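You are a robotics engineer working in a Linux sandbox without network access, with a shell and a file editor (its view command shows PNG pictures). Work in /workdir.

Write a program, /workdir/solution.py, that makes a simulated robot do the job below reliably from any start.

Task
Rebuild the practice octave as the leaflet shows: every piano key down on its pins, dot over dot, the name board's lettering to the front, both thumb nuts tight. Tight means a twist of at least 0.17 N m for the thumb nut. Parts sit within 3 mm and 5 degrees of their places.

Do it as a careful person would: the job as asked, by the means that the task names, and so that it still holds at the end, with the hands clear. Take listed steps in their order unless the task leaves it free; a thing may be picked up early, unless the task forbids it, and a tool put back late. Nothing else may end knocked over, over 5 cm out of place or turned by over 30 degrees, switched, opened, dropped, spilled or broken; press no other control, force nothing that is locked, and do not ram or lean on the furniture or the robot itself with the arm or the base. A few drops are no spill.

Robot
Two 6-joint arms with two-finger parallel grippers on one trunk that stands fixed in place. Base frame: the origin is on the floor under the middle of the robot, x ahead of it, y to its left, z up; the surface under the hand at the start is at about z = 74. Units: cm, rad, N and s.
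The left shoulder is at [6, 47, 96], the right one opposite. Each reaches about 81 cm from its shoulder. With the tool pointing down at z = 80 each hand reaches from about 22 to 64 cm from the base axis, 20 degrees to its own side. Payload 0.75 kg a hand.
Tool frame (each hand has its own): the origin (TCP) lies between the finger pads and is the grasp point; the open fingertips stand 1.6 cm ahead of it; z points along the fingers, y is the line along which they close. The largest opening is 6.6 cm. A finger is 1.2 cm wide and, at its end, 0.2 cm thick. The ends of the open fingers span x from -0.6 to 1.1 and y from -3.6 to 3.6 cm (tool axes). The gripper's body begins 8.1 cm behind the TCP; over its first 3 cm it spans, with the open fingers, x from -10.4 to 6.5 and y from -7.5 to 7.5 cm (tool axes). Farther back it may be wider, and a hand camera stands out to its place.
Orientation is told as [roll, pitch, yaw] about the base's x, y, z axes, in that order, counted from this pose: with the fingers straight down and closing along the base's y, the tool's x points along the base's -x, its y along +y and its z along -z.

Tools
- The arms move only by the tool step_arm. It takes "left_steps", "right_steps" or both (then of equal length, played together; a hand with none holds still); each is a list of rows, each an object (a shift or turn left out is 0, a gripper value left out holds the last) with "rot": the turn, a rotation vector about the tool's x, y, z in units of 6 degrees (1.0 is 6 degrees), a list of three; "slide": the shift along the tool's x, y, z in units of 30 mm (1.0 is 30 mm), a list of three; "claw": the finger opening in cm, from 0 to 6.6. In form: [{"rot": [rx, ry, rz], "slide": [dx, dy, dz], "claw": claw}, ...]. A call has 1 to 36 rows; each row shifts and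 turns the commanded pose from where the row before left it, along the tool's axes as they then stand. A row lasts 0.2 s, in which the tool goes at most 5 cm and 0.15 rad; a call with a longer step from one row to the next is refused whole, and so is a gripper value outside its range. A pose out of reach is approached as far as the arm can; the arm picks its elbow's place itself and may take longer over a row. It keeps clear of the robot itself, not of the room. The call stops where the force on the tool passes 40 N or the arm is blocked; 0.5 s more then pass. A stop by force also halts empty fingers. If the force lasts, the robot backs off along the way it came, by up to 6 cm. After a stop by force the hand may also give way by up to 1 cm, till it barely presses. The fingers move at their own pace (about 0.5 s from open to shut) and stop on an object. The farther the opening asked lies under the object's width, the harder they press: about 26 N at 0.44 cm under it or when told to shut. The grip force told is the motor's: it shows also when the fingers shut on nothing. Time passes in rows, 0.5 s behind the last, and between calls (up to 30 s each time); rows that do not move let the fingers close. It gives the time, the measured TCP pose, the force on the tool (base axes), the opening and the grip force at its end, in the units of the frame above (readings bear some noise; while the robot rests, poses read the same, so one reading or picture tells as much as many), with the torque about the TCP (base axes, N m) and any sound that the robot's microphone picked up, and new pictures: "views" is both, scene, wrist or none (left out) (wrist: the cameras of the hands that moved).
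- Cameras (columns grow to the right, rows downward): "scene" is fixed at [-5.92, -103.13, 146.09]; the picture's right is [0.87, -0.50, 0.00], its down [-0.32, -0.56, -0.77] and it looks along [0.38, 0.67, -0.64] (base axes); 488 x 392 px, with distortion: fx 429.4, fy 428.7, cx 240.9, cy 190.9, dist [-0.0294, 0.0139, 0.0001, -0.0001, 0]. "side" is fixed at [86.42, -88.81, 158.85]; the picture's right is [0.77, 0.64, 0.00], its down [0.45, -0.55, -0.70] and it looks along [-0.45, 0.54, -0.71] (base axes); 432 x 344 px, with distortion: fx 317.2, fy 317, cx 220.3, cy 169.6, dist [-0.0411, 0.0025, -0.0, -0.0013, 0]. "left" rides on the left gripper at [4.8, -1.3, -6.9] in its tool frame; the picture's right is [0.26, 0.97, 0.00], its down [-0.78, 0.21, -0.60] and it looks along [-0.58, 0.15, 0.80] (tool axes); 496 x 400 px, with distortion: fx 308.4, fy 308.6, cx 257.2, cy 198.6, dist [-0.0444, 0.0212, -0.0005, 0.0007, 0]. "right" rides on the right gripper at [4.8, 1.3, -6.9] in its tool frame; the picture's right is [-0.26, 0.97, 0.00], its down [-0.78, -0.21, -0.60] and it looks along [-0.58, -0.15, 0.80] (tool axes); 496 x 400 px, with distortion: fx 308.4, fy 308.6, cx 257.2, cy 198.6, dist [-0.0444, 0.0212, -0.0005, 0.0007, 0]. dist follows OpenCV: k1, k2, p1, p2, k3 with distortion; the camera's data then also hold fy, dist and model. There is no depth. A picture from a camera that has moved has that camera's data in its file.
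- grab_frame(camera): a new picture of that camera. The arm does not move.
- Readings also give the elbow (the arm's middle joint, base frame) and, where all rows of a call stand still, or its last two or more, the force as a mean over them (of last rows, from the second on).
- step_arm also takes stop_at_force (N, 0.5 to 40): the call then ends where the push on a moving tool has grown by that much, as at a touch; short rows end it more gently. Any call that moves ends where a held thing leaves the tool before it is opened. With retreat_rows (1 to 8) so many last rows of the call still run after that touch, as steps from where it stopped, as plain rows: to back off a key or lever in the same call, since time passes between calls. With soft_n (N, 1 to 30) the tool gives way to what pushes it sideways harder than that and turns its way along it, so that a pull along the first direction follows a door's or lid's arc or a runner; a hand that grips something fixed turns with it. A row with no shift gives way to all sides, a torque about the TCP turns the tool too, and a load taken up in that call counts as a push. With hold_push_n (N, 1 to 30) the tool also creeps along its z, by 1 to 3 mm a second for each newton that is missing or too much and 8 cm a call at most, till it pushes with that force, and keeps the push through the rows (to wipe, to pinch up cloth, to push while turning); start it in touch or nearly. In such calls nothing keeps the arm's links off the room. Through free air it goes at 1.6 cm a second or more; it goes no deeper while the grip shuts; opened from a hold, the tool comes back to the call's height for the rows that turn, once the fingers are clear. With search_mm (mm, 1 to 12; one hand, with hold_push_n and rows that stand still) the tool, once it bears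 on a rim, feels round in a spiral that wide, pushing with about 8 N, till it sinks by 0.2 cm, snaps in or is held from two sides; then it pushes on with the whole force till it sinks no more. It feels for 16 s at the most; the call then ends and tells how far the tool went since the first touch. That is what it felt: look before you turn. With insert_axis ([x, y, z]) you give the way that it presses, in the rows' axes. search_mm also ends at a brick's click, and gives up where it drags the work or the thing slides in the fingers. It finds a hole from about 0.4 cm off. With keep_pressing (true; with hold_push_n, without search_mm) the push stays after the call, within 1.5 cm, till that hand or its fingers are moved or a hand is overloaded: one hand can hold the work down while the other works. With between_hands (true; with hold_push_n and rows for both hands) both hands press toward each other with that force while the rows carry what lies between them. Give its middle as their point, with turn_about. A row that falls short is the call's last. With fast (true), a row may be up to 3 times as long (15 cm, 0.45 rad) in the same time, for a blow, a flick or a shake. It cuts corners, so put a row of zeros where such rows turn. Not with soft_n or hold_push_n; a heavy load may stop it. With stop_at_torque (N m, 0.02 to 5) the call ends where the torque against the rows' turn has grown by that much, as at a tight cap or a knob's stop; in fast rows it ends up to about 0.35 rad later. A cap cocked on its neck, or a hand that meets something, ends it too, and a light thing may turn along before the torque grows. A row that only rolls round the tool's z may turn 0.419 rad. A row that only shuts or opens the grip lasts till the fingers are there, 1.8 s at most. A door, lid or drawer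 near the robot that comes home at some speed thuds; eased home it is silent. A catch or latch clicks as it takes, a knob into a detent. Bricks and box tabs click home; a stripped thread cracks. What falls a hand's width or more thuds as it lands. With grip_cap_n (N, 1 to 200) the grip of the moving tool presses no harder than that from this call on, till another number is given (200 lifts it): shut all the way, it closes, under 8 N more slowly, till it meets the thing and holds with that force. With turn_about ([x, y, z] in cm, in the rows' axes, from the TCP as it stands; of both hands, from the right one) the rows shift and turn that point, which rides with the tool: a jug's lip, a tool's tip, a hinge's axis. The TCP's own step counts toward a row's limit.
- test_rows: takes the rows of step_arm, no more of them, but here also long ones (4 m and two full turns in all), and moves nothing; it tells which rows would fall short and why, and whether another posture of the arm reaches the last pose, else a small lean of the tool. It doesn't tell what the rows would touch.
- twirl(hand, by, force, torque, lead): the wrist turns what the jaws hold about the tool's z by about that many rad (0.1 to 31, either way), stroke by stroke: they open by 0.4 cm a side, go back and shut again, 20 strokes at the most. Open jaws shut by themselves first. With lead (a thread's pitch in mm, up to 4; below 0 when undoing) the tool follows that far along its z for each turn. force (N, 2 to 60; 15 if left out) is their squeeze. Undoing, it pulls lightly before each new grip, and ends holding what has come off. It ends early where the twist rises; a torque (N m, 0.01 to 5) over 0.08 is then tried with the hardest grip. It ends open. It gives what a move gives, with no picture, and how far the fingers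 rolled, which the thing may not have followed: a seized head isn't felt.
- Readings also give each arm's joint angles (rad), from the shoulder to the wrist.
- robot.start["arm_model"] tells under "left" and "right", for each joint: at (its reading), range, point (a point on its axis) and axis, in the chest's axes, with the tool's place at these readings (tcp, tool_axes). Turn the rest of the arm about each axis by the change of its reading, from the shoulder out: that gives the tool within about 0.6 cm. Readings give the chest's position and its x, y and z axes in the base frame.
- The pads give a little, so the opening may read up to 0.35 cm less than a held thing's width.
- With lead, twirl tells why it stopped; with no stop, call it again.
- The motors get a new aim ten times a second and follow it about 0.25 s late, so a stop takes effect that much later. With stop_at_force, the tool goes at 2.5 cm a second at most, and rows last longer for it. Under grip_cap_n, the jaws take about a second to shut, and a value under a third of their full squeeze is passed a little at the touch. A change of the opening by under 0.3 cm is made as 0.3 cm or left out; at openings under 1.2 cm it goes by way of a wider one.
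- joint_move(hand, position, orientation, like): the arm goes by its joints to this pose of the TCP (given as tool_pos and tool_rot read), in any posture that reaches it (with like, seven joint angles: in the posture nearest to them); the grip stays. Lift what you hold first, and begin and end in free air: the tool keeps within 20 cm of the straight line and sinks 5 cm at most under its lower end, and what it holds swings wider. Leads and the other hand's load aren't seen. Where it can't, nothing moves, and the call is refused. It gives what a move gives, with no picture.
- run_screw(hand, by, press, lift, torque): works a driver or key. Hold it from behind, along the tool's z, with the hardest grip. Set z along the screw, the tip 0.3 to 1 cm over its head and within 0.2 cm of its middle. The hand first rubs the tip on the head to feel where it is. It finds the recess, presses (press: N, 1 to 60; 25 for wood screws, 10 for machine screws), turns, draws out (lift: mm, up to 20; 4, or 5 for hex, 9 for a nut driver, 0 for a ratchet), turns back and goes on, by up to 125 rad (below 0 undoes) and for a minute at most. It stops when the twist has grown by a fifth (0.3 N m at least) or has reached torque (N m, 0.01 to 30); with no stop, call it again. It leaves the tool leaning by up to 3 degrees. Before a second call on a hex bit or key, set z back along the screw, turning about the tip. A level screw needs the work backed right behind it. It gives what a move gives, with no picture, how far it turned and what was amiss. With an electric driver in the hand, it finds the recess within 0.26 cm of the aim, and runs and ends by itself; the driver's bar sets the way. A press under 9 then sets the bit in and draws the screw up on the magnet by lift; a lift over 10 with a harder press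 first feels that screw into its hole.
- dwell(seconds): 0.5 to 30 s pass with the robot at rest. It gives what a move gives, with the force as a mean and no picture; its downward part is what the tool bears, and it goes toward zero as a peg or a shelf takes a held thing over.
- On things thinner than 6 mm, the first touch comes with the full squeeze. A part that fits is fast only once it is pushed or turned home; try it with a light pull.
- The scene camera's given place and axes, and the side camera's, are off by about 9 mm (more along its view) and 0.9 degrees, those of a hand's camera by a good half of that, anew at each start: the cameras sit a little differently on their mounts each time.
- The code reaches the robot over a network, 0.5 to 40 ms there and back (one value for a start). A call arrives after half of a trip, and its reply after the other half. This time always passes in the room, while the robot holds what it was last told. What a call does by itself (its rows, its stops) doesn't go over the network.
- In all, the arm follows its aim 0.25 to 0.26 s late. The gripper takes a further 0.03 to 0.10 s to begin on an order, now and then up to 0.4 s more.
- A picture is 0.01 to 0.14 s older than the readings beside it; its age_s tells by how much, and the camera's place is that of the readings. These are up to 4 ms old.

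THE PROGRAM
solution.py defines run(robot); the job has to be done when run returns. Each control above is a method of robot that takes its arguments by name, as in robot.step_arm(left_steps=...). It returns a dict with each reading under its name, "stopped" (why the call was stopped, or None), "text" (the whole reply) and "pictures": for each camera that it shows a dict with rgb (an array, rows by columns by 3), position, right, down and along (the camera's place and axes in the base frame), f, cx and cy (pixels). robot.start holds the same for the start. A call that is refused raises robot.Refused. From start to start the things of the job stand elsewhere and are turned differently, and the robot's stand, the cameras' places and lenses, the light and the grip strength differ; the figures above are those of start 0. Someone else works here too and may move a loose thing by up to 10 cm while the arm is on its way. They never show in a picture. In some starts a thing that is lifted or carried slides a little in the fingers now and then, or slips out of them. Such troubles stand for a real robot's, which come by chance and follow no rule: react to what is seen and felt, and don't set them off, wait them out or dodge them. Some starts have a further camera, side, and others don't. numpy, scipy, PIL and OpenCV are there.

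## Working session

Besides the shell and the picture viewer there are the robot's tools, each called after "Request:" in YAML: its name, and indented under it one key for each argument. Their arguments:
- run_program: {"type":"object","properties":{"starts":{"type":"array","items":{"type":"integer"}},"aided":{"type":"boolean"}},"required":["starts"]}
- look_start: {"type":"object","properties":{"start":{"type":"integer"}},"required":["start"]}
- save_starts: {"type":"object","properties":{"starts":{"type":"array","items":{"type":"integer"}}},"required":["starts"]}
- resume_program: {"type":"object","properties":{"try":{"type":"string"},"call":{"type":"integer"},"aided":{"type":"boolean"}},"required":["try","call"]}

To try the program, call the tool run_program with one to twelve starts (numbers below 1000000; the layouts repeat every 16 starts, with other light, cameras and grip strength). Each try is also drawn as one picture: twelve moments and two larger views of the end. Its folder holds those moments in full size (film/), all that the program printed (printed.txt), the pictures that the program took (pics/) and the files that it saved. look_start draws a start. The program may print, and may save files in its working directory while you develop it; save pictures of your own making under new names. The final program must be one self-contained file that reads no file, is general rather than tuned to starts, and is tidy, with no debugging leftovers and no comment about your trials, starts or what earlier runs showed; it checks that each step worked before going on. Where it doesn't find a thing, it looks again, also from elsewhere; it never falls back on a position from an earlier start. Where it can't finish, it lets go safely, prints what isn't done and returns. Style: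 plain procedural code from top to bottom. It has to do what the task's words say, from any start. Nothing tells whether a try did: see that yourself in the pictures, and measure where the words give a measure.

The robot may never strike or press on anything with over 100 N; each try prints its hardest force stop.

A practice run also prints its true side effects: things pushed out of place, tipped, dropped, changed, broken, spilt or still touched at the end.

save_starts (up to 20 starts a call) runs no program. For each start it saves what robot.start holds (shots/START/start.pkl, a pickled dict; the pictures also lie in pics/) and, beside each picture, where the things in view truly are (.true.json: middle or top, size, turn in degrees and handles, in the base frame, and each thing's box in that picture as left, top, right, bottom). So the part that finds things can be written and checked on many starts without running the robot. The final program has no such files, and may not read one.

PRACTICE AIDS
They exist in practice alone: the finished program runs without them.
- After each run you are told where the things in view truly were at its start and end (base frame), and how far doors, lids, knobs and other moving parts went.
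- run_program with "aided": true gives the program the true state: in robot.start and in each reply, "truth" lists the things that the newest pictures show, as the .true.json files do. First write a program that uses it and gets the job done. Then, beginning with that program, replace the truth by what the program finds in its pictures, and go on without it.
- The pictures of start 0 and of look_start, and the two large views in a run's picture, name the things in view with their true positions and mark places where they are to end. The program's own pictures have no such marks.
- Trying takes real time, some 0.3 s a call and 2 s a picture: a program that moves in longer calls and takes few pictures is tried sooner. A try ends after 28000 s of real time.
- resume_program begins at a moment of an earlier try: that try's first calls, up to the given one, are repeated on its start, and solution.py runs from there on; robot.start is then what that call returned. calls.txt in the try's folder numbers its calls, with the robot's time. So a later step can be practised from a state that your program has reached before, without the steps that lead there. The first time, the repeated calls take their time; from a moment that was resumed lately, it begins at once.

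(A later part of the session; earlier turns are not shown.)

```bash
cd /workdir && cat src/c_vis.py src/d_arm.py
```

```text
# ---------------------------------------------------------------- matching shapes to pictures

GLEAM = np.array([[0.55, 0.55, 0.35], [0.25, 0.3, 0.55], *0.1 * np.eye(3)])  # how the colour of polished brass may vary


def to_pixels(picture, flat):
    """Pixels of points on the camera's plane z = 1."""
    x, y = flat[..., 0], flat[..., 1]
    k1, k2, p1, p2, k3 = picture.get("dist", np.zeros(5))
    r = np.minimum(x * x + y * y, 2.5)
    scale = 1 + r * (k1 + r * (k2 + r * k3))
    column = picture["f"] * (x * scale + 2 * p1 * x * y + p2 * (r + 2 * x * x)) + picture["cx"]
    row = picture.get("fy", picture["f"]) * (y * scale + p1 * (r + 2 * y * y) + 2 * p2 * x * y) + picture["cy"]
    return column.astype(np.float32), row.astype(np.float32)


def colours_at(picture, flat):
    """Colours at a two-dimensional array of such points, and which of them lie in the picture."""
    column, row = to_pixels(picture, flat)
    height, width = picture["rgb"].shape[:2]
    inside = (column > 2) & (column < width - 3) & (row > 2) & (row < height - 3)
    return cv2.remap(picture["rgb"].astype(np.float32), column, row, cv2.INTER_LINEAR), inside


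def cast(bodies, flat):
    """Depth, paint, face normal and body of what each ray meets first; bodies are (shape, pose in camera)."""
    corners = np.concatenate([apply(a, form.corners) for form, a in bodies])
    planes = np.concatenate([form.planes @ inverse(a) for form, a in bodies])
    paints = np.concatenate([form.paint for form, a in bodies])
    owners = np.concatenate([np.full(len(form.paint), n) for n, (form, a) in enumerate(bodies)])
    outline = corners[..., :2] / np.maximum(corners[..., 2:], 1e-3)
    crosses = (corners[..., 2].min(1) < 1e-3)[:, None]
    low, high = np.where(crosses, -9, outline.min(1)), np.where(crosses, 9, outline.max(1))
    near = ((flat[:, :1] > low[:, 0]) & (flat[:, :1] < high[:, 0])
            & (flat[:, 1:] > low[:, 1]) & (flat[:, 1:] < high[:, 1]))
    ray, item = np.nonzero(near)
    tested = planes[item]
    slope = tested[..., 0] * flat[ray, :1] + tested[..., 1] * flat[ray, 1:] + tested[..., 2]
    depth = -tested[..., 3] / np.where(np.abs(slope) < 1e-9, 1e-9, slope)
    entries = np.where(slope < 0, depth, -np.inf)
    entry, face = entries.max(1), entries.argmax(1)
    hits = np.flatnonzero((entry > 0) & (entry < np.where(slope >= 0, depth, np.inf).min(1)))
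    hits = hits[np.argsort(entry[hits])]
    hits = hits[np.unique(ray[hits], return_index=True)[1]]
    met = Record(depth=np.full(len(flat), 999.0), paint=np.full(len(flat), PAINT["table"]),
                 normal=np.zeros((len(flat), 3)), body=np.full(len(flat), -1))
    met.depth[ray[hits]], met.paint[ray[hits]] = entry[hits], paints[item[hits]]
    met.normal[ray[hits]], met.body[ray[hits]] = tested[hits, face[hits], :3], owners[item[hits]]
    return met


def shaded(met, up):
    """The logarithms of the colours that the rays meet; steep faces are darker."""
    paints, aslant = LOG_PAINTS[met.paint], np.where(met.body < 0, 0, 1 - np.clip(met.normal @ up, 0, 1))
    return paints - (0.29 * aslant * (paints.mean(1) - 3.3))[:, None]


def edge_points(form, a, spacing):
    """Points in the camera's frame along those edges of a shape that face it, evenly spaced in the picture."""
    facing = form.faces @ inverse(a)[:, 3] > 0
    chosen = np.flatnonzero(np.where(form.sharp, facing.any(1), facing[:, 0] != facing[:, 1]))
    ends = apply(a, form.ends[chosen])
    walls = np.array([[1, 0, 0.9], [-1, 0, 0.9], [0, 1, 0.72], [0, -1, 0.72], [0, 0, 1]])
    first, last = ends[:, 0] @ walls.T - 0.2, ends[:, 1] @ walls.T - 0.2
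    crossing = first / np.where(np.abs(first - last) < 1e-9, 1e-9, first - last)
    begin = np.where(first < 0, np.where(last < 0, 2, crossing), 0).max(1)
    end = np.where(last < 0, crossing, 1).min(1)
    kept = begin < end
    chosen, ends, begin, end = chosen[kept], ends[kept], begin[kept], end[kept]
    along = ends[:, 1] - ends[:, 0]
    p, q = ends[:, 0] + begin[:, None] * along, ends[:, 0] + end[:, None] * along
    span = q[:, :2] / q[:, 2:] - p[:, :2] / p[:, 2:]
    length = np.linalg.norm(span, axis=1)
    counts = (np.minimum(2 * length / spacing, length / spacing + 1.5) + (chosen * 0.618) % 1).astype(int)
    edge = np.repeat(np.arange(len(counts)), counts)
    share = (np.arange(len(edge)) - np.repeat(np.cumsum(counts) - counts, counts) + 0.5) / counts[edge]
    share = share * p[edge, 2] / (share * p[edge, 2] + (1 - share) * q[edge, 2])
    across = np.c_[-span[edge, 1], span[edge, 0]] / length[edge, None]
    return p[edge] + share[:, None] * (q - p)[edge], across, chosen[edge]


def find_edges(picture, bodies, sought, reach, up, spacing=6.0, masks=()):
    """For points on the visible edges of the sought bodies: the likeliest edges in the picture across them."""
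    pixel = 1 / picture["f"]
    found = [edge_points(*bodies[n], spacing * pixel) for n in sought]
    points, across, edge = (np.concatenate(column) for column in zip(*found))
    body = np.concatenate([np.full(len(item[0]), n) for n, item in zip(sought, found)])
    flat, count = points[:, :2] / points[:, 2:], len(points)
    met = cast(bodies, np.concatenate([flat - 1.6 * pixel * across, flat + 1.6 * pixel * across, flat]))
    one, two = slice(0, count), slice(count, 2 * count)
    paints = shaded(met, up)
    change = paints[two] - paints[one]
    shines = (met.paint[one] == PAINT["brass"]) != (met.paint[two] == PAINT["brass"])
    differs = (np.abs(change).max(1) > 0.2) | shines
    bends = (met.normal[one] * met.normal[two]).sum(1) < 0.75
    steps = np.abs(met.depth[one] - met.depth[two]) > 0.04 * points[:, 2]
    keep = (met.depth[2 * count:] > points[:, 2] - 0.08) & (differs | bends | steps)
    keep &= (met.body[one] == body) | (met.body[two] == body)
    if len(masks):
        keep &= cast(masks, flat).depth > points[:, 2]
    change = change[keep]
    seen = Record(points=points[keep], across=across[keep], flat=flat[keep], body=body[keep], edge=edge[keep],
                  clear=differs[keep], outline=(met.body[one] != met.body[two])[keep], inside=np.zeros(keep.sum(), bool),
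                  offsets=np.zeros((keep.sum(), 4)), odds=np.zeros((keep.sum(), 4)))
    if not keep.any():
        return seen

    stations = np.arange(-reach - 3, reach + 4)
    line = seen.flat[:, None] + stations[:, None] * pixel * seen.across[:, None]
    sideways = (seen.across[:, ::-1] * [pixel, -pixel])[:, None]
    profile, inside = colours_at(picture, line)
    for side in (-1.3, 1.3):
        profile += colours_at(picture, line + side * sideways)[0]
    profile /= 3
    slope = np.linalg.norm(profile[:, 4:-2] - profile[:, 2:-4], axis=2)
    logs = np.log(profile + 15)
    step = (logs[:, 5:-1] + logs[:, 6:] - logs[:, 1:-5] - logs[:, :-6]) / 2
    miss = step - change[:, None]
    spread = (0.22 ** 2 * np.ones((3, 3)) + 0.06 ** 2 * np.eye(3) + 0.35 ** 2 * change[:, :, None] * change[:, None, :]
              + shines[keep, None, None] * (GLEAM.T @ GLEAM))
    likeness = np.exp(-0.4 * np.einsum("nsi,nij,nsj->ns", miss, np.linalg.inv(spread), miss, optimize=True))
    contrast = (slope / (profile[:, 3:-3].mean(2) + 25)) ** 2
    odds = (likeness + 0.01) * contrast / (contrast + 0.2 ** 2) * (inside[:, :-6] & inside[:, 6:])
    odds[:, 1:-1] *= (slope[:, 1:-1] >= slope[:, :-2]) & (slope[:, 1:-1] > slope[:, 2:])
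    best = 1 + np.argsort(-odds[:, 1:-1], axis=1)[:, :4]
    before, peak, after = (np.take_along_axis(slope, best + k, 1) for k in (-1, 0, 1))
    seen.offsets = best - reach + np.clip(0.5 * (after - before) / (np.abs(2 * peak - before - after) + 1e-6), -1, 1)
    seen.odds = np.take_along_axis(odds, best, 1) * np.where(seen.clear, 1.0, 0.35)[:, None]
    seen.inside = inside[:, reach] & inside[:, reach + 6]
    return seen


def assign(seen, moved, blur):
    """Residuals and weights of edge points that have moved so many pixels, for a given uncertainty."""
    miss = seen.offsets - moved[:, None]
    odds = seen.odds * np.exp(-0.5 * (miss / blur) ** 2)
    total = odds.sum(1) + 1e-9
    return (odds * miss).sum(1) / total, total / (total + 0.08)


def edge_jacobian(points, across, focal, a):
    """Pixels across the edges per unit of a twist in the frame a (a pose in the camera's frame)."""
    slope = focal * np.c_[across, -(across * points[:, :2]).sum(1) / points[:, 2]] / points[:, 2:]
    return np.c_[slope @ a[:3, :3], np.cross(points - a[:3, 3], slope) @ a[:3, :3]]


# ---------------------------------------------------------------- the arms

UPPER_ARM, FOREARM, HAND, ELBOW_LEAN = 30.594, 30.0, 20.0, 0.1974
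REACH = UPPER_ARM + FOREARM - 0.15
JOINT_LOW = np.array([-2.0, -1.2, 0.0, -2.2, 0.25, -3.0])
JOINT_HIGH = np.array([2.0, 1.21, 2.9, 2.2, 2.15, 3.0])
FRICTION = np.array([0.0026, 0.005, 0.0068, 0.0018, 0.0026, 0.0024])
TOUCH = 4.0  # N; friction alone shows less than this upward


def tool_poses(arm, q):
    """Tool poses for rows of six joint angles."""
    upper, fore = q[:, 1] + ELBOW_LEAN, q[:, 1] + q[:, 2]
    out = UPPER_ARM * np.sin(upper) + FOREARM * np.sin(fore)
    wrist = np.c_[out * np.cos(q[:, 0]), out * np.sin(q[:, 0]), UPPER_ARM * np.cos(upper) + FOREARM * np.cos(fore)]
    poses = np.tile(np.eye(4), (len(q), 1, 1))
    poses[:, :3, :3] = (Rotation.from_euler("ZY", np.c_[q[:, 0], fore]) * Rotation.from_euler("ZYZ", q[:, 3:])).as_matrix()
    poses[:, :3, 3] = arm.shoulder + wrist + HAND * poses[:, :3, 2]
    return poses


def wrists(arm, poses):
    return poses[:, :3, 3] - HAND * poses[:, :3, 2] - arm.shoulder


def joints_for(arm, poses):
    """Joint angles for these tool poses; a wrist that is too far out is drawn in."""
    poses = np.reshape(poses, (-1, 4, 4))
    wrist = wrists(arm, poses)
    span = np.clip(np.linalg.norm(wrist, axis=1), 1.0, UPPER_ARM + FOREARM - 0.01)
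    line = np.arctan2(np.hypot(wrist[:, 0], wrist[:, 1]), wrist[:, 2])
    upper = line - np.arccos((span ** 2 + UPPER_ARM ** 2 - FOREARM ** 2) / (2 * span * UPPER_ARM))
    fore = line + np.arccos((span ** 2 + FOREARM ** 2 - UPPER_ARM ** 2) / (2 * span * FOREARM))
    heading = np.arctan2(wrist[:, 1], wrist[:, 0])
    rest = Rotation.from_euler("ZY", np.c_[heading, fore]).inv().as_matrix() @ poses[:, :3, :3]
    return np.c_[heading, upper - ELBOW_LEAN, fore - upper + ELBOW_LEAN, np.arctan2(rest[:, 1, 2], rest[:, 0, 2]),
                 np.arccos(np.clip(rest[:, 2, 2], -1, 1)), np.arctan2(rest[:, 2, 1], -rest[:, 2, 0])]


def spare_reach(arm, poses):
    """How many cm each pose lies inside the arm's reach; below zero where a joint cannot take it."""
    poses = np.reshape(poses, (-1, 4, 4))
    q = joints_for(arm, poses) - arm.offsets
    room = np.minimum(q - JOINT_LOW, JOINT_HIGH - q).min(1)
    return np.minimum(REACH - np.linalg.norm(wrists(arm, poses), axis=1), 40 * room)


def hand_pose(position, yaw=0.0, pitch=0.0, roll=0.0):
    return pose(position, Rotation.from_euler("xyz", [roll, pitch, yaw]).as_matrix() @ DOWN)


def lean_and_yaw(arm, a):
    """A tool pose as a lean from straight down and a yaw, the latter counted as the wrist is wound."""
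    axis = np.cross(-Z, a[:3, 2])
    lean = axis / max(norm(axis), 1e-9) * np.arctan2(norm(axis), -a[2, 2])
    upright = turn(-lean) @ a[:3, :3] @ DOWN
    q = joints_for(arm, a)[0]
    wound = q[0] - q[5] - q[3] * np.cos(q[4])
    return lean, wound + (np.arctan2(upright[1, 0], upright[0, 0]) - wound + np.pi) % (2 * np.pi) - np.pi


def route(arm, stations, pace=1.0):
    """Poses, one a row, on straight lines through the stations."""
    poses = []
    for a, b in zip(stations, stations[1:]):
        (lean, yaw), (next_lean, next_yaw) = lean_and_yaw(arm, a), lean_and_yaw(arm, b)
        angle = np.hypot(norm(next_lean - lean), next_yaw - yaw)
        count = int(max(norm(b[:3, 3] - a[:3, 3]) / 3.6, angle / 0.115) / pace) + 1
        for share in np.arange(1, count + 1) / count:
            matrix = turn(lean + share * (next_lean - lean)) @ turn(Z * (yaw + share * (next_yaw - yaw))) @ DOWN
            poses.append(pose(a[:3, 3] + share * (b[:3, 3] - a[:3, 3]), matrix))
    return np.array(poses)


def sag(q):
    """How far the arm's own weight draws each joint past its aim."""
    fore = q[:, 1] + q[:, 2]
    hand = np.sin(fore) * np.cos(q[:, 4]) + np.cos(fore) * np.sin(q[:, 4]) * np.cos(q[:, 3])
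    levers = np.c_[np.sin(q[:, 1] + ELBOW_LEAN), np.sin(fore), hand]
    return levers @ np.array([[0, 0.0163, 0, 0, 0, 0], [0, 0.0149, 0.0063, 0, 0, 0], [0, 0.0044, 0.0065, 0, 0, 0]])


def make_arm(reply, side):
    """offsets are the errors of the joints' readings; trim is what the last picture added to them."""
    shoulder = np.add(reply["chest position"], reply["arm_model"][side]["point"][1])
    return Record(side=side, sign=1 if side == "left" else -1, shoulder=shoulder, offsets=np.zeros(6), trim=np.eye(4),
                  aim=None, mount=None, held=None, hold=None, sweeps=0)


def other_arm(bench, arm):
    return bench.arms[bench.arms[0] is arm]


def read_arms(bench, reply):
    """Takes in the readings of a reply; arm.pose is where the tool truly is, as far as is known."""
    bench.reply = reply
    for arm in bench.arms:
        roll, pitch, yaw = reply[arm.side + "_tool_rot"]
        arm.read = hand_pose(reply[arm.side + "_tool_pos"], yaw, pitch, roll)
        arm.joints = joints_for(arm, arm.read)[0]
        arm.pose = arm.trim @ tool_poses(arm, arm.joints[None] + arm.offsets)[0]
        arm.opening = max(reply[arm.side + "_grip_width"], 0.0)
        if arm.aim is None:
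            arm.aim = tool_poses(arm, arm.joints - sag(arm.joints[None]))[0]
        if arm.held:
            arm.held.pose = arm.pose @ arm.held.grip


def rows_to(arm, aims):
    """Rows that take the commanded pose through the aims."""
    rows = []
    for aim in aims:
        whole = untwist(inverse(arm.aim) @ aim)
        for left in range(int(max(norm(whole[:3]) / 4.9, norm(whole[3:]) / 0.147)) + 1, 0, -1):
            step = untwist(inverse(arm.aim) @ aim) / left
            rows.append({"slide": (step[:3] / 3).tolist(), "rot": (step[3:] / np.radians(6)).tolist()})
            arm.aim = arm.aim @ twist(step)
    return rows


def play(bench, arm, rows, **options):
    """Plays rows; tells whether they ran to their end."""
    for first in range(0, len(rows), 36):
        try:
            read_arms(bench, bench.robot.step_arm(**{arm.side + "_steps": rows[first:first + 36]}, **options))
        except bench.robot.Refused as refusal:
            arm.aim = arm.read
            raise Setback(f"the robot refused a move: {refusal}")
        if bench.reply["stopped"]:
            arm.aim = arm.read
        check_grips(bench)
        if bench.reply["stopped"]:
            return False
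    return True


def check_grips(bench):
    for arm in bench.arms:
        part = arm.held
        if part and arm.opening < 0.45 * part.width:
            arm.held = part.holder = None
            lose(part)
            raise Setback(f"the {part.name} slipped out of the hand")


def bearing(bench, arm):
    """How hard the hand bears down on something."""
    return bench.reply[arm.side + "_contact_force"][2]


def move(bench, arm, *stations, claw=None, pace=1.0, free=True, **options):
    """Moves through true tool poses and tells whether nothing stopped it.

    Each joint is led by its sag and its friction, and the latter is taken back at the end. After a move
    through free air, what is left of the error corrects the idea of where the commanded pose lies.
    """
    path = inverse(arm.trim) @ np.array([arm.pose, *route(arm, [arm.pose, *stations], pace)])
    q = joints_for(arm, path) - arm.offsets
    droop = sag(q[1:])
    friction = FRICTION + 0.63 * np.abs(droop) * (np.arange(6) == 1)
    led = q[1:] - droop + friction * np.clip(np.diff(q, axis=0) / 0.001, -1, 1)
    rows = rows_to(arm, tool_poses(arm, np.vstack([led, led[-1], led[-1], q[-1] - droop[-1]])))
    if claw is not None:
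        rows[0]["claw"] = claw
    ended = play(bench, arm, rows, **options)
    if ended and free and bearing(bench, arm) < TOUCH:
        error = gap(tool_poses(arm, q[-1:])[0], arm.read)
        size = np.abs(error / np.repeat([0.2, 0.006], 3)).max()
        arm.aim = nudged(arm.aim, error * (1 - 0.7 / max(size, 1)))
    return ended


def arrive(bench, arm, target, within=0.08, **options):
    """Moves to a pose in free air, and again till it is met; tells how far off it stays."""
    touches = 0
    for _ in range(4):
        ended = move(bench, arm, target, **options)
        touches += max(bearing(bench, arm) // TOUCH, 0)
        if not ended or touches > 1:
            raise Setback("the hand met something")
        error = gap(target, arm.pose)
        miss = max(norm(error[:2]), abs(error[2]) / 2.2, 12 * norm(error[3:]))
        if miss < within:
            break
    return miss


def set_fingers(bench, arm, opening):
    play(bench, arm, [{"claw": float(np.clip(opening, 0, 6.6))}])
```

```bash
cd /workdir && cat src/e_fit.py src/f_find.py
```

```text
# ---------------------------------------------------------------- fitting cameras and things to pictures

WIDE = ((40, 18), (28, 12), (18, 7), (10, 4), (6, 2), (4, 1))  # pixels: how far to seek edges, and how sure they are
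MEDIUM, FINE = WIDE[2:], WIDE[4:]
OFFSET_SPREAD = np.array([0.025, 0.012, 0.012, 0.05, 0.02, 0.03])
CAMERA_SPREAD = np.array([0.15, 0.15, 0.15, 0.004, 0.004, 0.004])


def lying(a, shift, yaw):
    """The spread of the pose a where it can only slide and turn on a level top."""
    upward = np.arange(3) == np.abs(a[2, :3]).argmax()
    return np.r_[np.where(upward, 1e-3, shift), np.where(upward, yaw, 1e-4)]


def take_shot(bench, arm):
    """The picture of this hand's camera in the last reply."""
    other = other_arm(bench, arm)
    return Record(picture=bench.reply["pictures"][arm.side], arm=arm, joints=arm.joints, opening=arm.opening,
                  fingers=finger_mask(arm.opening), other=(other.opening, other.pose), slack=np.zeros(6))


def camera_pose(shot):
    return tool_poses(shot.arm, shot.joints[None] + shot.arm.offsets)[0] @ shot.arm.mount @ twist(shot.slack)


def masks_in(shot):
    """The fingers of both hands, as shapes and poses in the camera's frame."""
    opening, a = shot.other
    return [(shot.fingers, inverse(shot.arm.mount)), (finger_mask(round(opening, 1)), inverse(camera_pose(shot)) @ a)]


def camera_jacobian(shot):
    """The camera's twist per unit of each joint's offset."""
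    poses = tool_poses(shot.arm, shot.joints + shot.arm.offsets + 1e-4 * np.eye(7, 6, -1)) @ shot.arm.mount
    return np.array([untwist(inverse(poses[0]) @ a) for a in poses[1:]]).T / 1e-4


def in_view(form, a):
    corners = apply(a, list(itertools.product(*zip(form.low, form.high))))
    walls = np.array([[1, 0, 0.9], [-1, 0, 0.9], [0, 1, 0.72], [0, -1, 0.72]])
    return (corners @ walls.T > 0).any(0).all()


def bodies_in(shot, things):
    """Those of the things that may show in a shot, and their shapes and poses in the camera's frame."""
    view = inverse(camera_pose(shot))
    placed = {thing: inverse(shot.arm.mount) @ thing.grip if thing.holder is shot.arm else view @ thing.pose
              for thing in things if thing.pose is not None}
    shown = [thing for thing, a in placed.items() if in_view(thing.form, a)]
    return shown, [(thing.form, placed[thing]) for thing in shown]


def refine(shots, things, spreads, schedule, arms=(), slack=CAMERA_SPREAD):
    """Shifts the cameras, the things named in spreads and the arms' joint offsets till the edges match.

    With no slack the cameras stay as they are, and the other things count only for what they hide.

    Gives for each thing the number of its clear edge points, and the share of them that were found,
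    lengthwise or crosswise, whichever is less. Fitted parts go and count with the frame.
    """
    cameras = [] if slack is None else shots
    unknowns = [*arms, *cameras, *spreads]
    columns = {unknown: np.arange(6) + 6 * n for n, unknown in enumerate(unknowns)}
    firmness = np.concatenate([OFFSET_SPREAD] * len(arms) + [slack] * len(cameras) + list(spreads.values())) ** -2.0
    strayed = np.concatenate([arm.offsets for arm in arms] + [shot.slack for shot in cameras] + [np.zeros(6)] * len(spreads))
    leaders = {thing: thing.base if thing.base in things and thing not in spreads else thing for thing in things}
    for reach, blur in schedule:
        terms = []
        for shot in shots:
            shown, bodies = bodies_in(shot, things)
            sought = [n for n, thing in enumerate(shown) if cameras or thing in spreads]
            if not sought:
                continue
            seen = find_edges(shot.picture, bodies, sought, reach, camera_pose(shot)[2, :3], masks=masks_in(shot))
            focal = shot.picture["f"]
            standing = np.array([thing.holder is not shot.arm for thing in shown])[seen.body, None]
            blocks = {shot: -edge_jacobian(seen.points, seen.across, focal, np.eye(4)) * standing} if cameras else {}
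            if shot.arm in arms:
                blocks[shot.arm] = blocks[shot] @ camera_jacobian(shot)
            for n, thing in enumerate(shown):
                if thing in spreads:
                    moved = np.array([leaders[other] is thing for other in shown])[seen.body, None]
                    blocks[thing] = edge_jacobian(seen.points, seen.across, focal, bodies[n][1]) * moved
            terms.append((seen, shown, bodies, np.hstack(list(blocks.values())), np.concatenate([columns[k] for k in blocks])))
        step = np.zeros(len(firmness))
        for spread in np.geomspace(blur, blur / 2, 5):
            normal, pull = np.diag(firmness), -firmness * (strayed + step)
            for seen, shown, bodies, jacobian, where in terms:
                miss, seen.found = assign(seen, jacobian @ step[where], spread)
                weighted = jacobian.T * seen.found / (4 * spread ** 2 + 1)
                normal[np.ix_(where, where)] += weighted @ jacobian
                pull[where] += weighted @ miss
            step += np.linalg.solve(normal, pull)
        strayed += step
        for arm in arms:
            arm.offsets = strayed[columns[arm]]
        for shot in cameras:
            shot.slack = strayed[columns[shot]]
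        for thing in spreads:
            thing.pose = thing.pose @ twist(step[columns[thing]])
            if thing.holder:
                thing.grip = thing.grip @ twist(step[columns[thing]])
        for thing, leader in leaders.items():
            if leader is not thing:
                thing.pose = leader.pose @ thing.place
    matches = {thing: Record(found=np.zeros(3), sought=np.zeros(3)) for thing in things}
    for seen, shown, bodies, jacobian, where in terms:
        for n, thing in enumerate(shown):
            own = np.array([thing in (other, leaders[other]) for other in shown])[seen.body] & seen.clear & seen.inside
            ways = edge_jacobian(seen.points[own], seen.across[own], 1, bodies[n][1])[:, :3] ** 2
            ways /= ways.sum(1, keepdims=True)
            matches[thing].found += seen.found[own] @ ways
            matches[thing].sought += ways.sum(0)
    for match in matches.values():
        match.share, match.count = (match.found / (match.sought + 1))[:2].min(), match.sought.sum()
        match.overall = match.found.sum() / (match.count + 8)
        match.good = match.overall > 0.18 and ((match.found + 1) / (match.sought + 3))[:2].min() > 0.2
    return matches


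def mount_in(shot):
    """Where the hand's camera sits on the tool, from the fingers' edges in one of its pictures."""
    picture, fingers = shot.picture, shape(finger_solids(shot.opening))
    axes = Rotation.from_matrix(np.array([picture["right"], picture["down"], picture["along"]]).T).as_matrix()
    told = mount = inverse(tool_poses(shot.arm, shot.joints[None])[0]) @ pose(picture["position"], axes)
    firmness = np.diag(0.5 / np.repeat([0.4, 0.01], 3) ** 2)
    for reach, blur in ((45, 20), *WIDE[1:]):
        seen = find_edges(picture, [(fingers, inverse(mount))], [0], reach, axes[2], 4.0)
        useful = seen.outline & seen.inside & (apply(mount, seen.points)[:, 2] > -3.6)
        jacobian = -edge_jacobian(seen.points, seen.across, picture["f"], np.eye(4))
        strayed, step = untwist(inverse(told) @ mount), np.zeros(6)
        for spread in np.geomspace(blur, blur / 2, 8):
            miss, found = assign(seen, jacobian @ step, spread)
            weighted = jacobian.T * found * useful / (4 * max(spread, 0.7) ** 2)
            step += np.linalg.solve(weighted @ jacobian + firmness, weighted @ miss - firmness @ (strayed + step))
        mount = mount @ twist(step)
    return untwist(mount)


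# ---------------------------------------------------------------- finding things on maps seen from above

CELL = 0.3
MAP_XS, MAP_YS = np.arange(-12, 110, CELL), np.arange(-108, 84, CELL)
WORKTOP = ((10, 86), (-84, 60))
ALL_YAWS = np.arange(0, 2 * np.pi, 0.04)
TINT_AXES = np.array([[1, 1, 1], [1, -1, 0], [1, 1, -2]], np.float32) / np.array([[3], [1], [2]], np.float32)
TINT_SPREADS = {"table": (0.2, 0.04, 0.03), "white": (0.13, 0.04, 0.06), "black": (0.2, 0.035, 0.035),
                "mahogany": (0.2, 0.08, 0.06), "felt": (0.2, 0.05, 0.04), "wood": (0.14, 0.035, 0.05),
                "board": (0.17, 0.035, 0.05), "brass": (0.2, 0.04, 0.07)}


def cells_at(points):
    """Rows and columns on the maps."""
    cells = ((points[..., :2] - (MAP_XS[0], MAP_YS[0])) / CELL).astype(int)
    return cells[..., 0].clip(0, len(MAP_XS) - 1), cells[..., 1].clip(0, len(MAP_YS) - 1)


def patch(xs, ys):
    """The map cells between these bounds."""
    return np.outer(*((axis > low) & (axis < high) for axis, (low, high) in ((MAP_XS, xs), (MAP_YS, ys))))


def patch_round(a, reach):
    return patch(*((value - reach, value + reach) for value in a[:2, 3]))


def open_pixels(shot):
    """Where a picture is not hidden by the fingers."""
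    clear = np.ones(shot.picture["rgb"].shape[:2], np.float32)
    for corners in apply(inverse(shot.arm.mount), shot.fingers.corners):
        flat = corners[:, :2] / np.maximum(corners[:, 2:], 0.3)
        outline = flat * shot.picture["f"] + (shot.picture["cx"], shot.picture["cy"])
        cv2.fillConvexPoly(clear, cv2.convexHull(outline.astype(np.int32)), 0)
    return cv2.erode(clear, np.ones((11, 11)))


def raw_tints(shot):
    """Brightness and two hues of each pixel."""
    return np.log(cv2.GaussianBlur(shot.picture["rgb"].astype(np.float32), (0, 0), 0.7) + 15) @ TINT_AXES.T


def commonest_hue(shots):
    hues = np.concatenate([raw_tints(shot)[open_pixels(shot) > 0][::7, 1:] for shot in shots])
    counts, first, second = np.histogram2d(*hues.T, 100, ((-0.8, 0.2), (-0.4, 0.6)))
    i, j = np.unravel_index(cv2.GaussianBlur(counts, (0, 0), 3).argmax(), counts.shape)
    return np.array([first[i], second[j]]) + 0.005


@functools.lru_cache(32)
def tints(shot):
    """The picture's tints, evened out by those of the table in it."""
    tint, table = raw_tints(shot), TINT_AXES @ LOG_PAINTS[PAINT["table"]]
    levels = tint[(np.abs(tint[..., 1:] - shot.arm.table_hue).max(2) < 0.06) & (open_pixels(shot) > 0), 0]
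    return (tint + table - np.r_[np.median(levels) if len(levels) > 500 else table[0], shot.arm.table_hue]).astype(np.float32)


def likeness(tint, paint):
    miss = (tint - TINT_AXES @ LOG_PAINTS[PAINT[paint]]) / TINT_SPREADS.get(paint, (0.2, 0.12, 0.14))
    return (1 / (1 + np.exp(np.minimum(0.5 * (miss ** 2).sum(-1), 30) - 3.5))).astype(np.float32)


def expected_paints(shot, things):
    """The paint that the things would show at each pixel."""
    picture = shot.picture
    height, width = picture["rgb"].shape[:2]
    pixels = np.dstack(np.meshgrid(np.arange(1.5, width, 4), np.arange(1.5, height, 4)))
    lens = np.array([[picture["f"], 0, picture["cx"]], [0, picture["f"], picture["cy"]], Z])
    flat = cv2.undistortPoints(pixels.reshape(-1, 1, 2), lens, np.array(picture.get("dist", np.zeros(5))))[:, 0]
    paints = cast(bodies_in(shot, things)[1] + masks_in(shot), flat).paint.reshape(pixels.shape[:2])
    return cv2.resize(paints.astype(np.uint8), (width, height), interpolation=cv2.INTER_NEAREST)


def likenesses(shot, paints, known):
    """How much each pixel looks like each of the paints. What the known things explain counts as table, and half as itself."""
    tint, expected = tints(shot), expected_paints(shot, known)
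    alike = {paint: np.minimum(likeness(tint, paint), np.where(expected == PAINT[paint], np.float32(0.5), 1)) for paint in paints}
    alike["table"] = sum(likeness(tint, list(PAINTS)[number]) * (expected == number) for number in np.unique(expected))
    return alike


def make_maps(shots, layers, known=()):
    """For each (height, paint): how much each cell at that height looks like the paint.

    A cell counts as table if any shot shows the table through it.
    """
    total = np.zeros((len(layers), len(MAP_XS), len(MAP_YS)), np.float32)
    weight = total.copy()
    for shot in shots:
        alike, clear, camera = likenesses(shot, {paint for height, paint in layers}, known), open_pixels(shot), camera_pose(shot)
        near = tuple(slice(*np.searchsorted(axis, (middle - 45, middle + 45))) for axis, middle in zip((MAP_XS, MAP_YS), camera[:2, 3]))
        xs, ys = np.meshgrid(MAP_XS[near[0]], MAP_YS[near[1]], indexing="ij")
        for level in {height for height, paint in layers}:
            points = apply(inverse(camera), np.dstack([xs, ys, np.full(xs.shape, level)]))
            pixels = to_pixels(shot.picture, points[..., :2] / np.maximum(points[..., 2:], 0.1))
            seen = cv2.remap(clear, *pixels, cv2.INTER_NEAREST)
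            steep = seen * ((camera[2, 3] - level) / np.linalg.norm(points, axis=2)) ** 4
            for n, (height, paint) in enumerate(layers):
                if height == level:
                    value = cv2.remap(alike[paint], *pixels, cv2.INTER_LINEAR)
                    if paint == "table":
                        total[n][near] = np.maximum(total[n][near], value * seen)
                        weight[n][near] = np.maximum(weight[n][near], seen)
                    else:
                        total[n][near] += value * steep
                        weight[n][near] += steep
    return (total + 0.004) / (weight + 0.01)


def stencil(form, rest):
    """Points on and around the top of a shape that lies in the pose rest: places, layers on the maps and weights."""
    corners = apply(rest, form.corners.reshape(-1, 3))
    spans = [np.linspace(low + 0.3, high - 0.3, min(int((high - low) / 1.2), 9) * 2 + 3)
             for low, high in zip(corners.min(0)[:2], corners.max(0)[:2])]
    points = np.array(list(itertools.product(*(np.r_[span[0] - 0.9, span, span[-1] + 0.9] for span in spans))))
    met = cast([(form, pose((0, 0, 9000), DOWN) @ rest)], points * [-1, 1] / (9000 - corners[:, 2].max()))
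    inside = met.body == 0
    distance = np.linalg.norm(points[:, None] - points[inside], axis=2)
    heights = np.round((9000 - met.depth[inside][distance.argmin(1)] - 0.2) / 0.6) * 0.6 + 0.2
    around = ~inside & (distance.min(1) > 0.8)
    kept = inside | around
    layers = [(round(height, 1), list(PAINTS)[paint]) for height, paint in zip(heights[kept], met.paint[kept])]
    weights = np.where(inside, 0.65 / inside.sum(), 0.35 / around.sum())
    return Record(points=points[kept], layers=layers, weights=weights[kept].astype(np.float32), rest=rest)


def search(shots, stencils, area, yaws, count, known=()):
    """For each stencil the best places in the area, as (score, pose)."""
    layers = sorted({layer for item in stencils for layer in item.layers})
    maps = make_maps(shots, layers, known)
    results = []
    for item in stencils:
        numbers = np.array([layers.index(layer) for layer in item.layers])
        central = numbers[np.linalg.norm(item.points, axis=1) < 1.3]
        seeds = np.flatnonzero(area & (maps[[n for n in central if layers[n][1] != "table"]].max(0) > 0.41))
        scores = np.zeros((len(yaws), len(seeds)), np.float32)
        for n, yaw in enumerate(yaws):
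            rows, columns = np.round(item.points @ turn(Z * yaw)[:2, :2].T / CELL).astype(int).T
            for jump, weight in zip(numbers * area.size + rows * len(MAP_YS) + columns, item.weights):
                scores[n] += weight * maps.ravel()[seeds + jump]
        places = np.c_[MAP_XS[seeds // len(MAP_YS)], MAP_YS[seeds % len(MAP_YS)]]
        best, found = scores.max(0), []
        while len(found) < count and best.any():
            n = best.argmax()
            a = flat_pose(*places[n], 0, yaws[scores[:, n].argmax()])
            found.append((float(best[n]), a @ item.rest))
            best[(np.abs((places - places[n]) @ a[:2, :2]) < item.points.max(0) * [0.8, 1]).all(1)] = 0
        results.append(found)
    return results
```

```bash
cd /workdir && cat src/g_survey.py
```

```text
# ---------------------------------------------------------------- the first look round

FRAME_AREA = ((14, 45), (-44, 16))


def find_frame(bench, arm, shots):
    """Finds the frame in one arm's shots and with it that arm's joint offsets; where it is known about, it is sought there."""
    frame, pattern = bench.frame, stencil(bench.frame.form, pose(Z * TABLE))
    hits, area = [], patch(*FRAME_AREA)
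    if frame.pose is not None:
        hits, area = [(1.0, frame.pose, shot) for shot in shots], patch_round(frame.pose, 7)
    hits += [(*hit, shot) for shot in shots for hit in search([shot], [pattern], area, np.arange(-0.4, 0.41, 0.04), 2)[0]]
    hits.sort(key=lambda hit: -hit[0])
    for score, frame.pose, first in hits[:8]:
        arm.offsets = np.zeros(6)
        for shot in shots:
            shot.slack = np.zeros(6)
        for chosen in ([first], shots):
            match = refine(chosen, [frame], {frame: lying(frame.pose, 10, 0.3)}, WIDE, [arm])[frame]
            if match.share < 0.35:
                break
        else:
            return frame.pose
    frame.pose = None
    raise Setback("the frame is not in sight")


def join_arms(bench, seen):
    """Turns each arm about its shoulder till both see the frame in one place."""
    swings = [np.r_[np.cross(Z, a[:3, 3] - arm.shoulder)[:2], 25] for arm, a in zip(bench.arms, seen)]
    apart = gap(*seen)[[0, 1, 5]] * [1, 1, 25]
    angles = np.linalg.lstsq(np.c_[swings[0], -swings[1]], apart, rcond=None)[0]
    for arm, angle in zip(bench.arms, angles):
        arm.offsets = arm.offsets + angle * np.eye(6)[0]
    first = bench.arms[0]
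    bench.frame.pose = pose(first.shoulder, turn(Z * angles[0])) @ pose(-first.shoulder) @ seen[0]


def footprint(form, a, margin=0.0):
    return cv2.convexHull(np.float32([corner[:2] + margin * np.array(side) for corner in apply(a, form.corners.reshape(-1, 3))
                                      for side in ((1, 0), (0, 1), (-1, 0), (0, -1))]))


def top_of(thing):
    return apply(thing.pose, thing.form.corners)[..., 2].max()


def taken(bench, part, a):
    """Whether a good share of the room that the part would fill in the pose a belongs to another thing."""
    own = footprint(part.form, a)
    return any(cv2.intersectConvexConvex(own, footprint(thing.form, thing.pose))[0] > 0.3 * cv2.contourArea(own)
               and top_of(thing) > a[2, 3] + 0.5 for thing in bench.things
               if thing.pose is not None and thing not in (part, bench.platform))


def sample_tints(shots, things, part, points, normal):
    """Tints of points on one face of a part (NaN where hidden), from the shot that shows them best, and how well."""
    best, found = 0, None
    for shot in shots:
        shown, bodies = bodies_in(shot, things)
        if part in shown:
            a = bodies[shown.index(part)][1]
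            places = apply(a, points)
            flat = places[:, :2] / np.maximum(places[:, 2:], 0.1)
            clear = cast(bodies + masks_in(shot), flat).depth > places[:, 2] - 0.3
            clear &= colours_at(shot.picture, flat[None])[1][0]
            middle = places.mean(0)
            size = -(a[:3, :3] @ normal) @ middle / norm(middle) ** 2 * clear.mean() ** 2
            if size > best and clear.mean() > 0.6:
                best, found = size, cv2.remap(tints(shot), *to_pixels(shot.picture, flat[None]), cv2.INTER_LINEAR)[0]
                found[~clear] = np.nan
    return best, found


def dot_name(shots, things, key):
    """Which white key this is, by the colour of its dot; None where the dot does not show."""
    ring = [(-11.17 + 0.55 * np.cos(angle), 0.55 * np.sin(angle), 1.8) for angle in np.arange(18) * np.pi / 9]
    beside = [(-11.17 + ahead * x, aside * y, 1.8) for x, y in ((0.75, 0.8), (1.0, 0.55), (1.1, 0.1))
              for ahead in (1, -1) for aside in (1, -1)]
    size, found = sample_tints(shots, things, key, ring + beside, Z)
    if size < 0.01:
        return None
    dot = found[:18] - np.nanmedian(found[18:], axis=0)
    dot = np.nanmedian(dot[np.argsort(-np.abs(dot).sum(1))[:12]], axis=0)
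    known = (LOG_PAINTS[[PAINT[colour] for colour in WHITE_KEYS]] - LOG_PAINTS[PAINT["white"]]) @ TINT_AXES.T
    misses = np.hypot(np.angle((dot[1:] @ (1, 1j)) / (known[:, 1:] @ (1, 1j))), 0.7 * (dot[0] - 0.9 * known[:, 0]))
    return list(WHITE_KEYS)[misses.argmin()] + " key" if misses.min() < 0.4 and norm(dot[1:]) > 0.13 else None


def lettered_side(shots, things, board):
    """On which side of its y axis the name board has its gold lettering: 1, -1, or None where neither side shows."""
    sides = []
    for side in (1, -1):
        points = [(x, side * 0.51, z) for x in np.linspace(-4.5, 4.5, 70) for z in np.linspace(1.2, 2.7, 10)]
        size, found = sample_tints(shots, things, board, points, Y * side)
        if size > 0.006:
            low, high = np.nanpercentile(found[:, 2], (20, 92))
            sides.append((size, side if high - low > 0.1 else -side))
    return max(sides)[1] if sides else None


def underside(shots, things, bar):
    """Where the name board has its felt or the front strip its pin holes: 1 below, -1 on top, 0 where neither face shows."""
    votes = [(0.0, 0)]
    for side, end in itertools.product((1, -1), (8, -8)):
        points = [(end + x / 10, y, bar.form.high[2] if side < 0 else SHADE) for y in (-0.15, 0, 0.15) for x in range(-15, 16)]
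        size, found = sample_tints(shots, things, bar, points, -Z * side)
        if size > 0.008 and np.isfinite(found).all():
            pit = cv2.morphologyEx(found[:, 0].reshape(3, -1).copy(), cv2.MORPH_BLACKHAT, np.ones((1, 11)))[:, 5:-5].max()
            marked = np.median(found[:, 1]) > 0.06 if bar.kind == "name" else pit > 0.03 + 6 * size
            votes.append((3 * size, side) if marked else (size, -side))
    return max(votes)[1]


def best_shots(shots, point, count):
    """The shots that have the point nearest and well in view."""
    places = [apply(inverse(camera_pose(shot)), point) for shot in shots]
    costs = [norm(p) + 100 * (np.abs(p[:2]) > p[2] * np.array([0.7, 0.55])).any() for p in places]
    return [shots[n] for n in np.argsort(costs)[:count]]


def try_place(bench, shots, part, a):
    """Fits a part to the shots near the pose a; gives the share of its edges that were found."""
    part.pose = a
    chosen = [Record(**vars(shot)) for shot in best_shots(shots, a[:3, 3], 3)]
    return refine(chosen, [part, *near(bench, part, 3)], {part: lying(a, 1.0, 0.08)}, WIDE[3:])[part].share


def settle(bench, shots, part, a):
    """The same, with tries farther along the part where the first does not convince, and a cheek block both ways round."""
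    best = (-1, a)
    for along in (0, 1.6, -1.6, 3.2, -3.2):
        for yaw in (0, np.pi) if part.kind == "cheek" else (0,):
            share = try_place(bench, shots, part, nudged(a @ pose(X * along), np.r_[0, 0, 0, Z * yaw]))
            best = max(best, (share, part.pose), key=lambda item: item[0])
        if best[0] > 0.42 or part.kind == "nut":
            break
    share, part.pose = best
    return share


def near(bench, part, distance):
    outline = footprint(part.form, part.pose, distance)
    return [thing for thing in bench.things if thing is not part and thing.pose is not None
            and cv2.intersectConvexConvex(outline, footprint(thing.form, thing.pose))[0] > 0]


def locate(bench, shots):
    """Seeks the parts that stand upright on the table."""
    models = {part.kind: Record(**vars(part)) for part in bench.parts if part.pose is None}.values()
    results = search(shots, [stencil(model.form, pose(Z * TABLE)) for model in models], patch(*WORKTOP), ALL_YAWS, 14)
    hits = sorted(((*hit, model) for model, found in zip(models, results) for hit in found if hit[0] > 0.5), key=lambda hit: -hit[0])
    for score, a, model in hits + [hit for hit in hits if hit[2].kind == "white"][:8]:
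        kin = ("white", "wide") if model.kind in ("white", "wide") else (model.kind,)
        wanted = [part for part in bench.parts if part.pose is None and part.kind in kin]
        if not wanted or taken(bench, model, a):
            continue
        part = wanted[0]
        if len(kin) > 1:
            probe = Record(**vars(model))
            share = settle(bench, shots, probe, a)
            name = dot_name(shots, [probe, *near(bench, probe, 10)], probe)
            named = [key for key in wanted if key.name == name]
            if not named:
                for key in wanted:
                    key.last_seen = probe.pose if key.last_seen is None and name is None and share > 0.25 else key.last_seen
                continue
            part = named[0]
            a = probe.pose @ pose(Y * (model.tail - part.tail))
        if settle(bench, shots, part, a) < 0.25 or taken(bench, part, part.pose):
            part.pose = None
        elif part.kind == "name":
            orient(bench, shots, part)


def orient(bench, shots, bar):
    """Of the four poses in which a bar has the same outline, takes the likeliest that agrees with its marks."""
    before, things = bar.pose if bar.last_seen is None else bar.last_seen, [bar, *near(bench, bar, 10)]
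    front = lettered_side(shots, things, bar) if bar.kind == "name" else 0
    below = underside(shots, things, bar) if bar.kind in ("name", "strip") else 0
    if front is None:
        return lose(bar)
    flips = [turned_over(bar, axis * np.pi) for axis in (0 * X, X, Y, Z)]
    alike = [bar.pose @ flip for flip in flips if front * flip[1, 1] >= 0 and below * flip[2, 2] >= 0]
    bar.pose = max(alike, key=lambda a: 2 * a[2, 2] + a[:3, 0] @ before[:3, 0])


# ---------------------------------------------------------------- finding a part that has fallen or been moved

ON_TABLE, ON_SHELF = ((0, TABLE),), ((0, SHELF),)  # pitch and level
ON_THINGS = (*itertools.product((0,), TABLE + np.array([1.7, 3.2, 4.7])), *itertools.product((0.12, -0.12, 0.24, -0.24), (TABLE, TABLE + 2.2)))
ANY_WAY = np.array([1.0, 1.0, 1.0, 0.25, 0.08, 0.08])
SURE, LIKELY = 0.38, 0.25


def over_shelf(a):
    return a[0, 3] < SHELF_EDGE + 3 and a[2, 3] > SHELF - 1


def sides_of(part):
    """The sides on which a part can be told to lie."""
    return range(2 if part.kind in ("strip", "rail", "nut") else 4)


def colour_gain(shots, part, others):
    """By how much the colours where a part would show agree better with it than with its absence."""
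    points = part_points(part)[::1 + 2 * int(part.form.high[0] > 8)]
    middles = np.array([section(part, along)[0] for along in points[:, 0]])
    points = np.vstack([middles + 0.6 * (points - middles) * way for way in ((1, 1, 1), (1, 1, 0), (1, 0, 1))])
    gains = []
    for shot in shots:
        shown, bodies = bodies_in(shot, [part, *others])
        if part in shown:
            places = apply(bodies[0][1], points)
            flat = places[:, :2] / np.maximum(places[:, 2:], 0.1)
            tint = cv2.remap(tints(shot), *to_pixels(shot.picture, flat[None]), cv2.INTER_LINEAR)[0]
            present, absent = (cast(bodies[first:] + masks_in(shot), flat) for first in (0, 1))
            misses = [(tint - shaded(met, camera_pose(shot)[2, :3]) @ TINT_AXES.T) / (0.4, 0.09, 0.1) for met in (present, absent)]
            gain = np.subtract(*((1 + (miss ** 2).sum(1) / 3) ** -2 for miss in misses))
            gains += list(gain[colours_at(shot.picture, flat[None])[1][0] & (present.body == 0)])
    return sum(gains) / (len(gains) + 5)


def judge(bench, shots, part, a, schedule):
    """Fits a part near the pose a, free to tilt; gives how well it matches there, and the pose."""
    probe = Record(**{**vars(part), "pose": a})
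    others, shots = near(bench, probe, 6), best_shots(shots, a[:3, 3], 4)
    match = refine(shots, [probe, *others], {probe: ANY_WAY}, schedule, slack=None)[probe]
    spine = apply(probe.pose, [section(part, along)[0] for along in np.linspace(-0.9, 0.9, 13) * part.form.high[0]])
    sunk = clearance(bench, spine) < -0.1 or apply(probe.pose, part_points(part))[:, 2].min() < TABLE - 0.5
    borne = spine[6, 2] > SHELF if spine[6, 0] < SHELF_EDGE else bench.worktop[cells_at(spine[6])]
    colours = np.clip(4 * colour_gain(shots, probe, others), 0.1, 1)
    return (0.7 * match.overall + 0.3 * match.share) * colours * bool(borne and not sunk), probe.pose


def variants(part, a):
    """The part on the same line as in the pose a: on each of its sides, and either way round."""
    yaws = (0,) if part.kind in (*BARS, "nut") else (0, np.pi)
    return [a @ turned_over(part, Z * yaw) @ turned_over(part, X * side * np.pi / 2) for yaw in yaws for side in sides_of(part)]


def best_pose(bench, shots, part, area):
    """Seeks one part whichever way it lies, on the table or on other things; gives how well it matches and the pose."""
    tried, on_table = [(0.0, part.last_seen)], patch((SHELF_EDGE, np.inf), WORKTOP[1]) & (bench.worktop > 0)
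    searches = [(ON_TABLE, on_table), (ON_THINGS, on_table)]
    if part.last_seen is not None and over_shelf(part.last_seen):
        searches.insert(0, (ON_SHELF, patch((0, SHELF_EDGE), WORKTOP[1])))
    for tilts, cells in searches:
        patterns = [stencil(part.form, shifted(tilted(part, side, pitch), Z * level)) for side in sides_of(part) for pitch, level in tilts]
        hits = sorted(sum(search(shots, patterns, area & cells, ALL_YAWS, 3, bench.things), []), key=lambda hit: -hit[0])
        seeds, lines = [], []
        for score, a in hits:
            line = apply(a, [(along * part.form.high[0], 0, part.form.high[2] / 2) for along in (1, -1)])
            if len(lines) < 7 and all(min(np.abs(line - other).max(), np.abs(line[::-1] - other).max()) > 1.3 for other in lines):
                lines.append(line)
                seeds += variants(part, a)
        if part.last_seen is not None:
            seeds += [part.last_seen, *near_place(bench, part)] * (tilts is ON_TABLE)
        rough = sorted((judge(bench, shots, part, a, WIDE[2:5]) for a in seeds), key=lambda item: -item[0])
        better = [judge(bench, shots, part, a @ pose(X * along), WIDE[3:]) for score, a in rough[:3]
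                  for along in (0, 1.2, -1.2)[:1 if part.kind == "nut" else 3]]
        tried += [item for item in better if fits_name(bench, shots, part, item[1])]
        best = max(tried, key=lambda item: item[0])
        if best[0] > SURE and tilts is not ON_SHELF:
            again = [judge(bench, shots, part, a, WIDE[2:]) for a in variants(part, best[1])[1:]]
            return max([best, *again], key=lambda item: item[0])
    return best


def near_place(bench, part):
    """Poses in which the part would be in its place or hang over it."""
    return [bench.frame.pose @ part.place @ pose(Z * (height + abs(pitch) * part.form.high[0]), turn(Y * pitch))
            for height in (0, 1.5) for pitch in (0, 0.06, -0.06, 0.12, -0.12)]


def fits_name(bench, shots, part, a):
    """Whether nothing tells against this being the part: a white key must not show another's dot."""
    probe = Record(**{**vars(part), "pose": a})
    return part.kind not in ("white", "wide") or dot_name(shots, [probe, *near(bench, probe, 10)], probe) in (part.name, None)


def lay(bench, shots, part, a):
    """Takes the pose a as the part's; one that leans on nothing or is nearly level is made to rest on the table or the shelf."""
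    part.pose, middle, tried = a, section(part, 0.0)[0], []
    alone = clearance(bench, apply(a, part_points(part)), [part, bench.platform]) > 0.9
    alone = alone and all(other.pose is not None for other in bench.parts)
    for side in sides_up(part, 0.3):
        rest = resting(part, side)
        rest = flat_pose(0, 0, SHELF if over_shelf(a) else TABLE, yaw_of(a @ inverse(rest))) @ rest
        rest = shifted(rest, apply(a - rest, middle) * [1, 1, 0])
        if alone or np.abs(apply(rest - a, part_points(part))[:, 2]).max() < 0.55:
            tried.append((try_place(bench, shots, part, rest), part.pose))
    part.pose, part.askew = max(tried, key=lambda item: item[0], default=(0, a))[1], not tried


def adopt(bench, shots, part, a):
    """Takes in that the part was found in the pose a; if that is its place, it counts as put on the frame."""
    lay(bench, shots, part, a)
    if part.kind in BARS or (part.kind == "nut" and part.pose[2, 2] < -0.5):
        orient(bench, shots, part)
    if part.pose is None:
        return
    corners = apply(inverse(bench.frame.pose @ part.place) @ part.pose, part.form.corners)
    if (corners > part.form.low - 0.45).all() and (corners < part.form.high + 0.45 + Z * 0.5 * (part.kind == "nut")).all():
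        part.base = bench.frame
```

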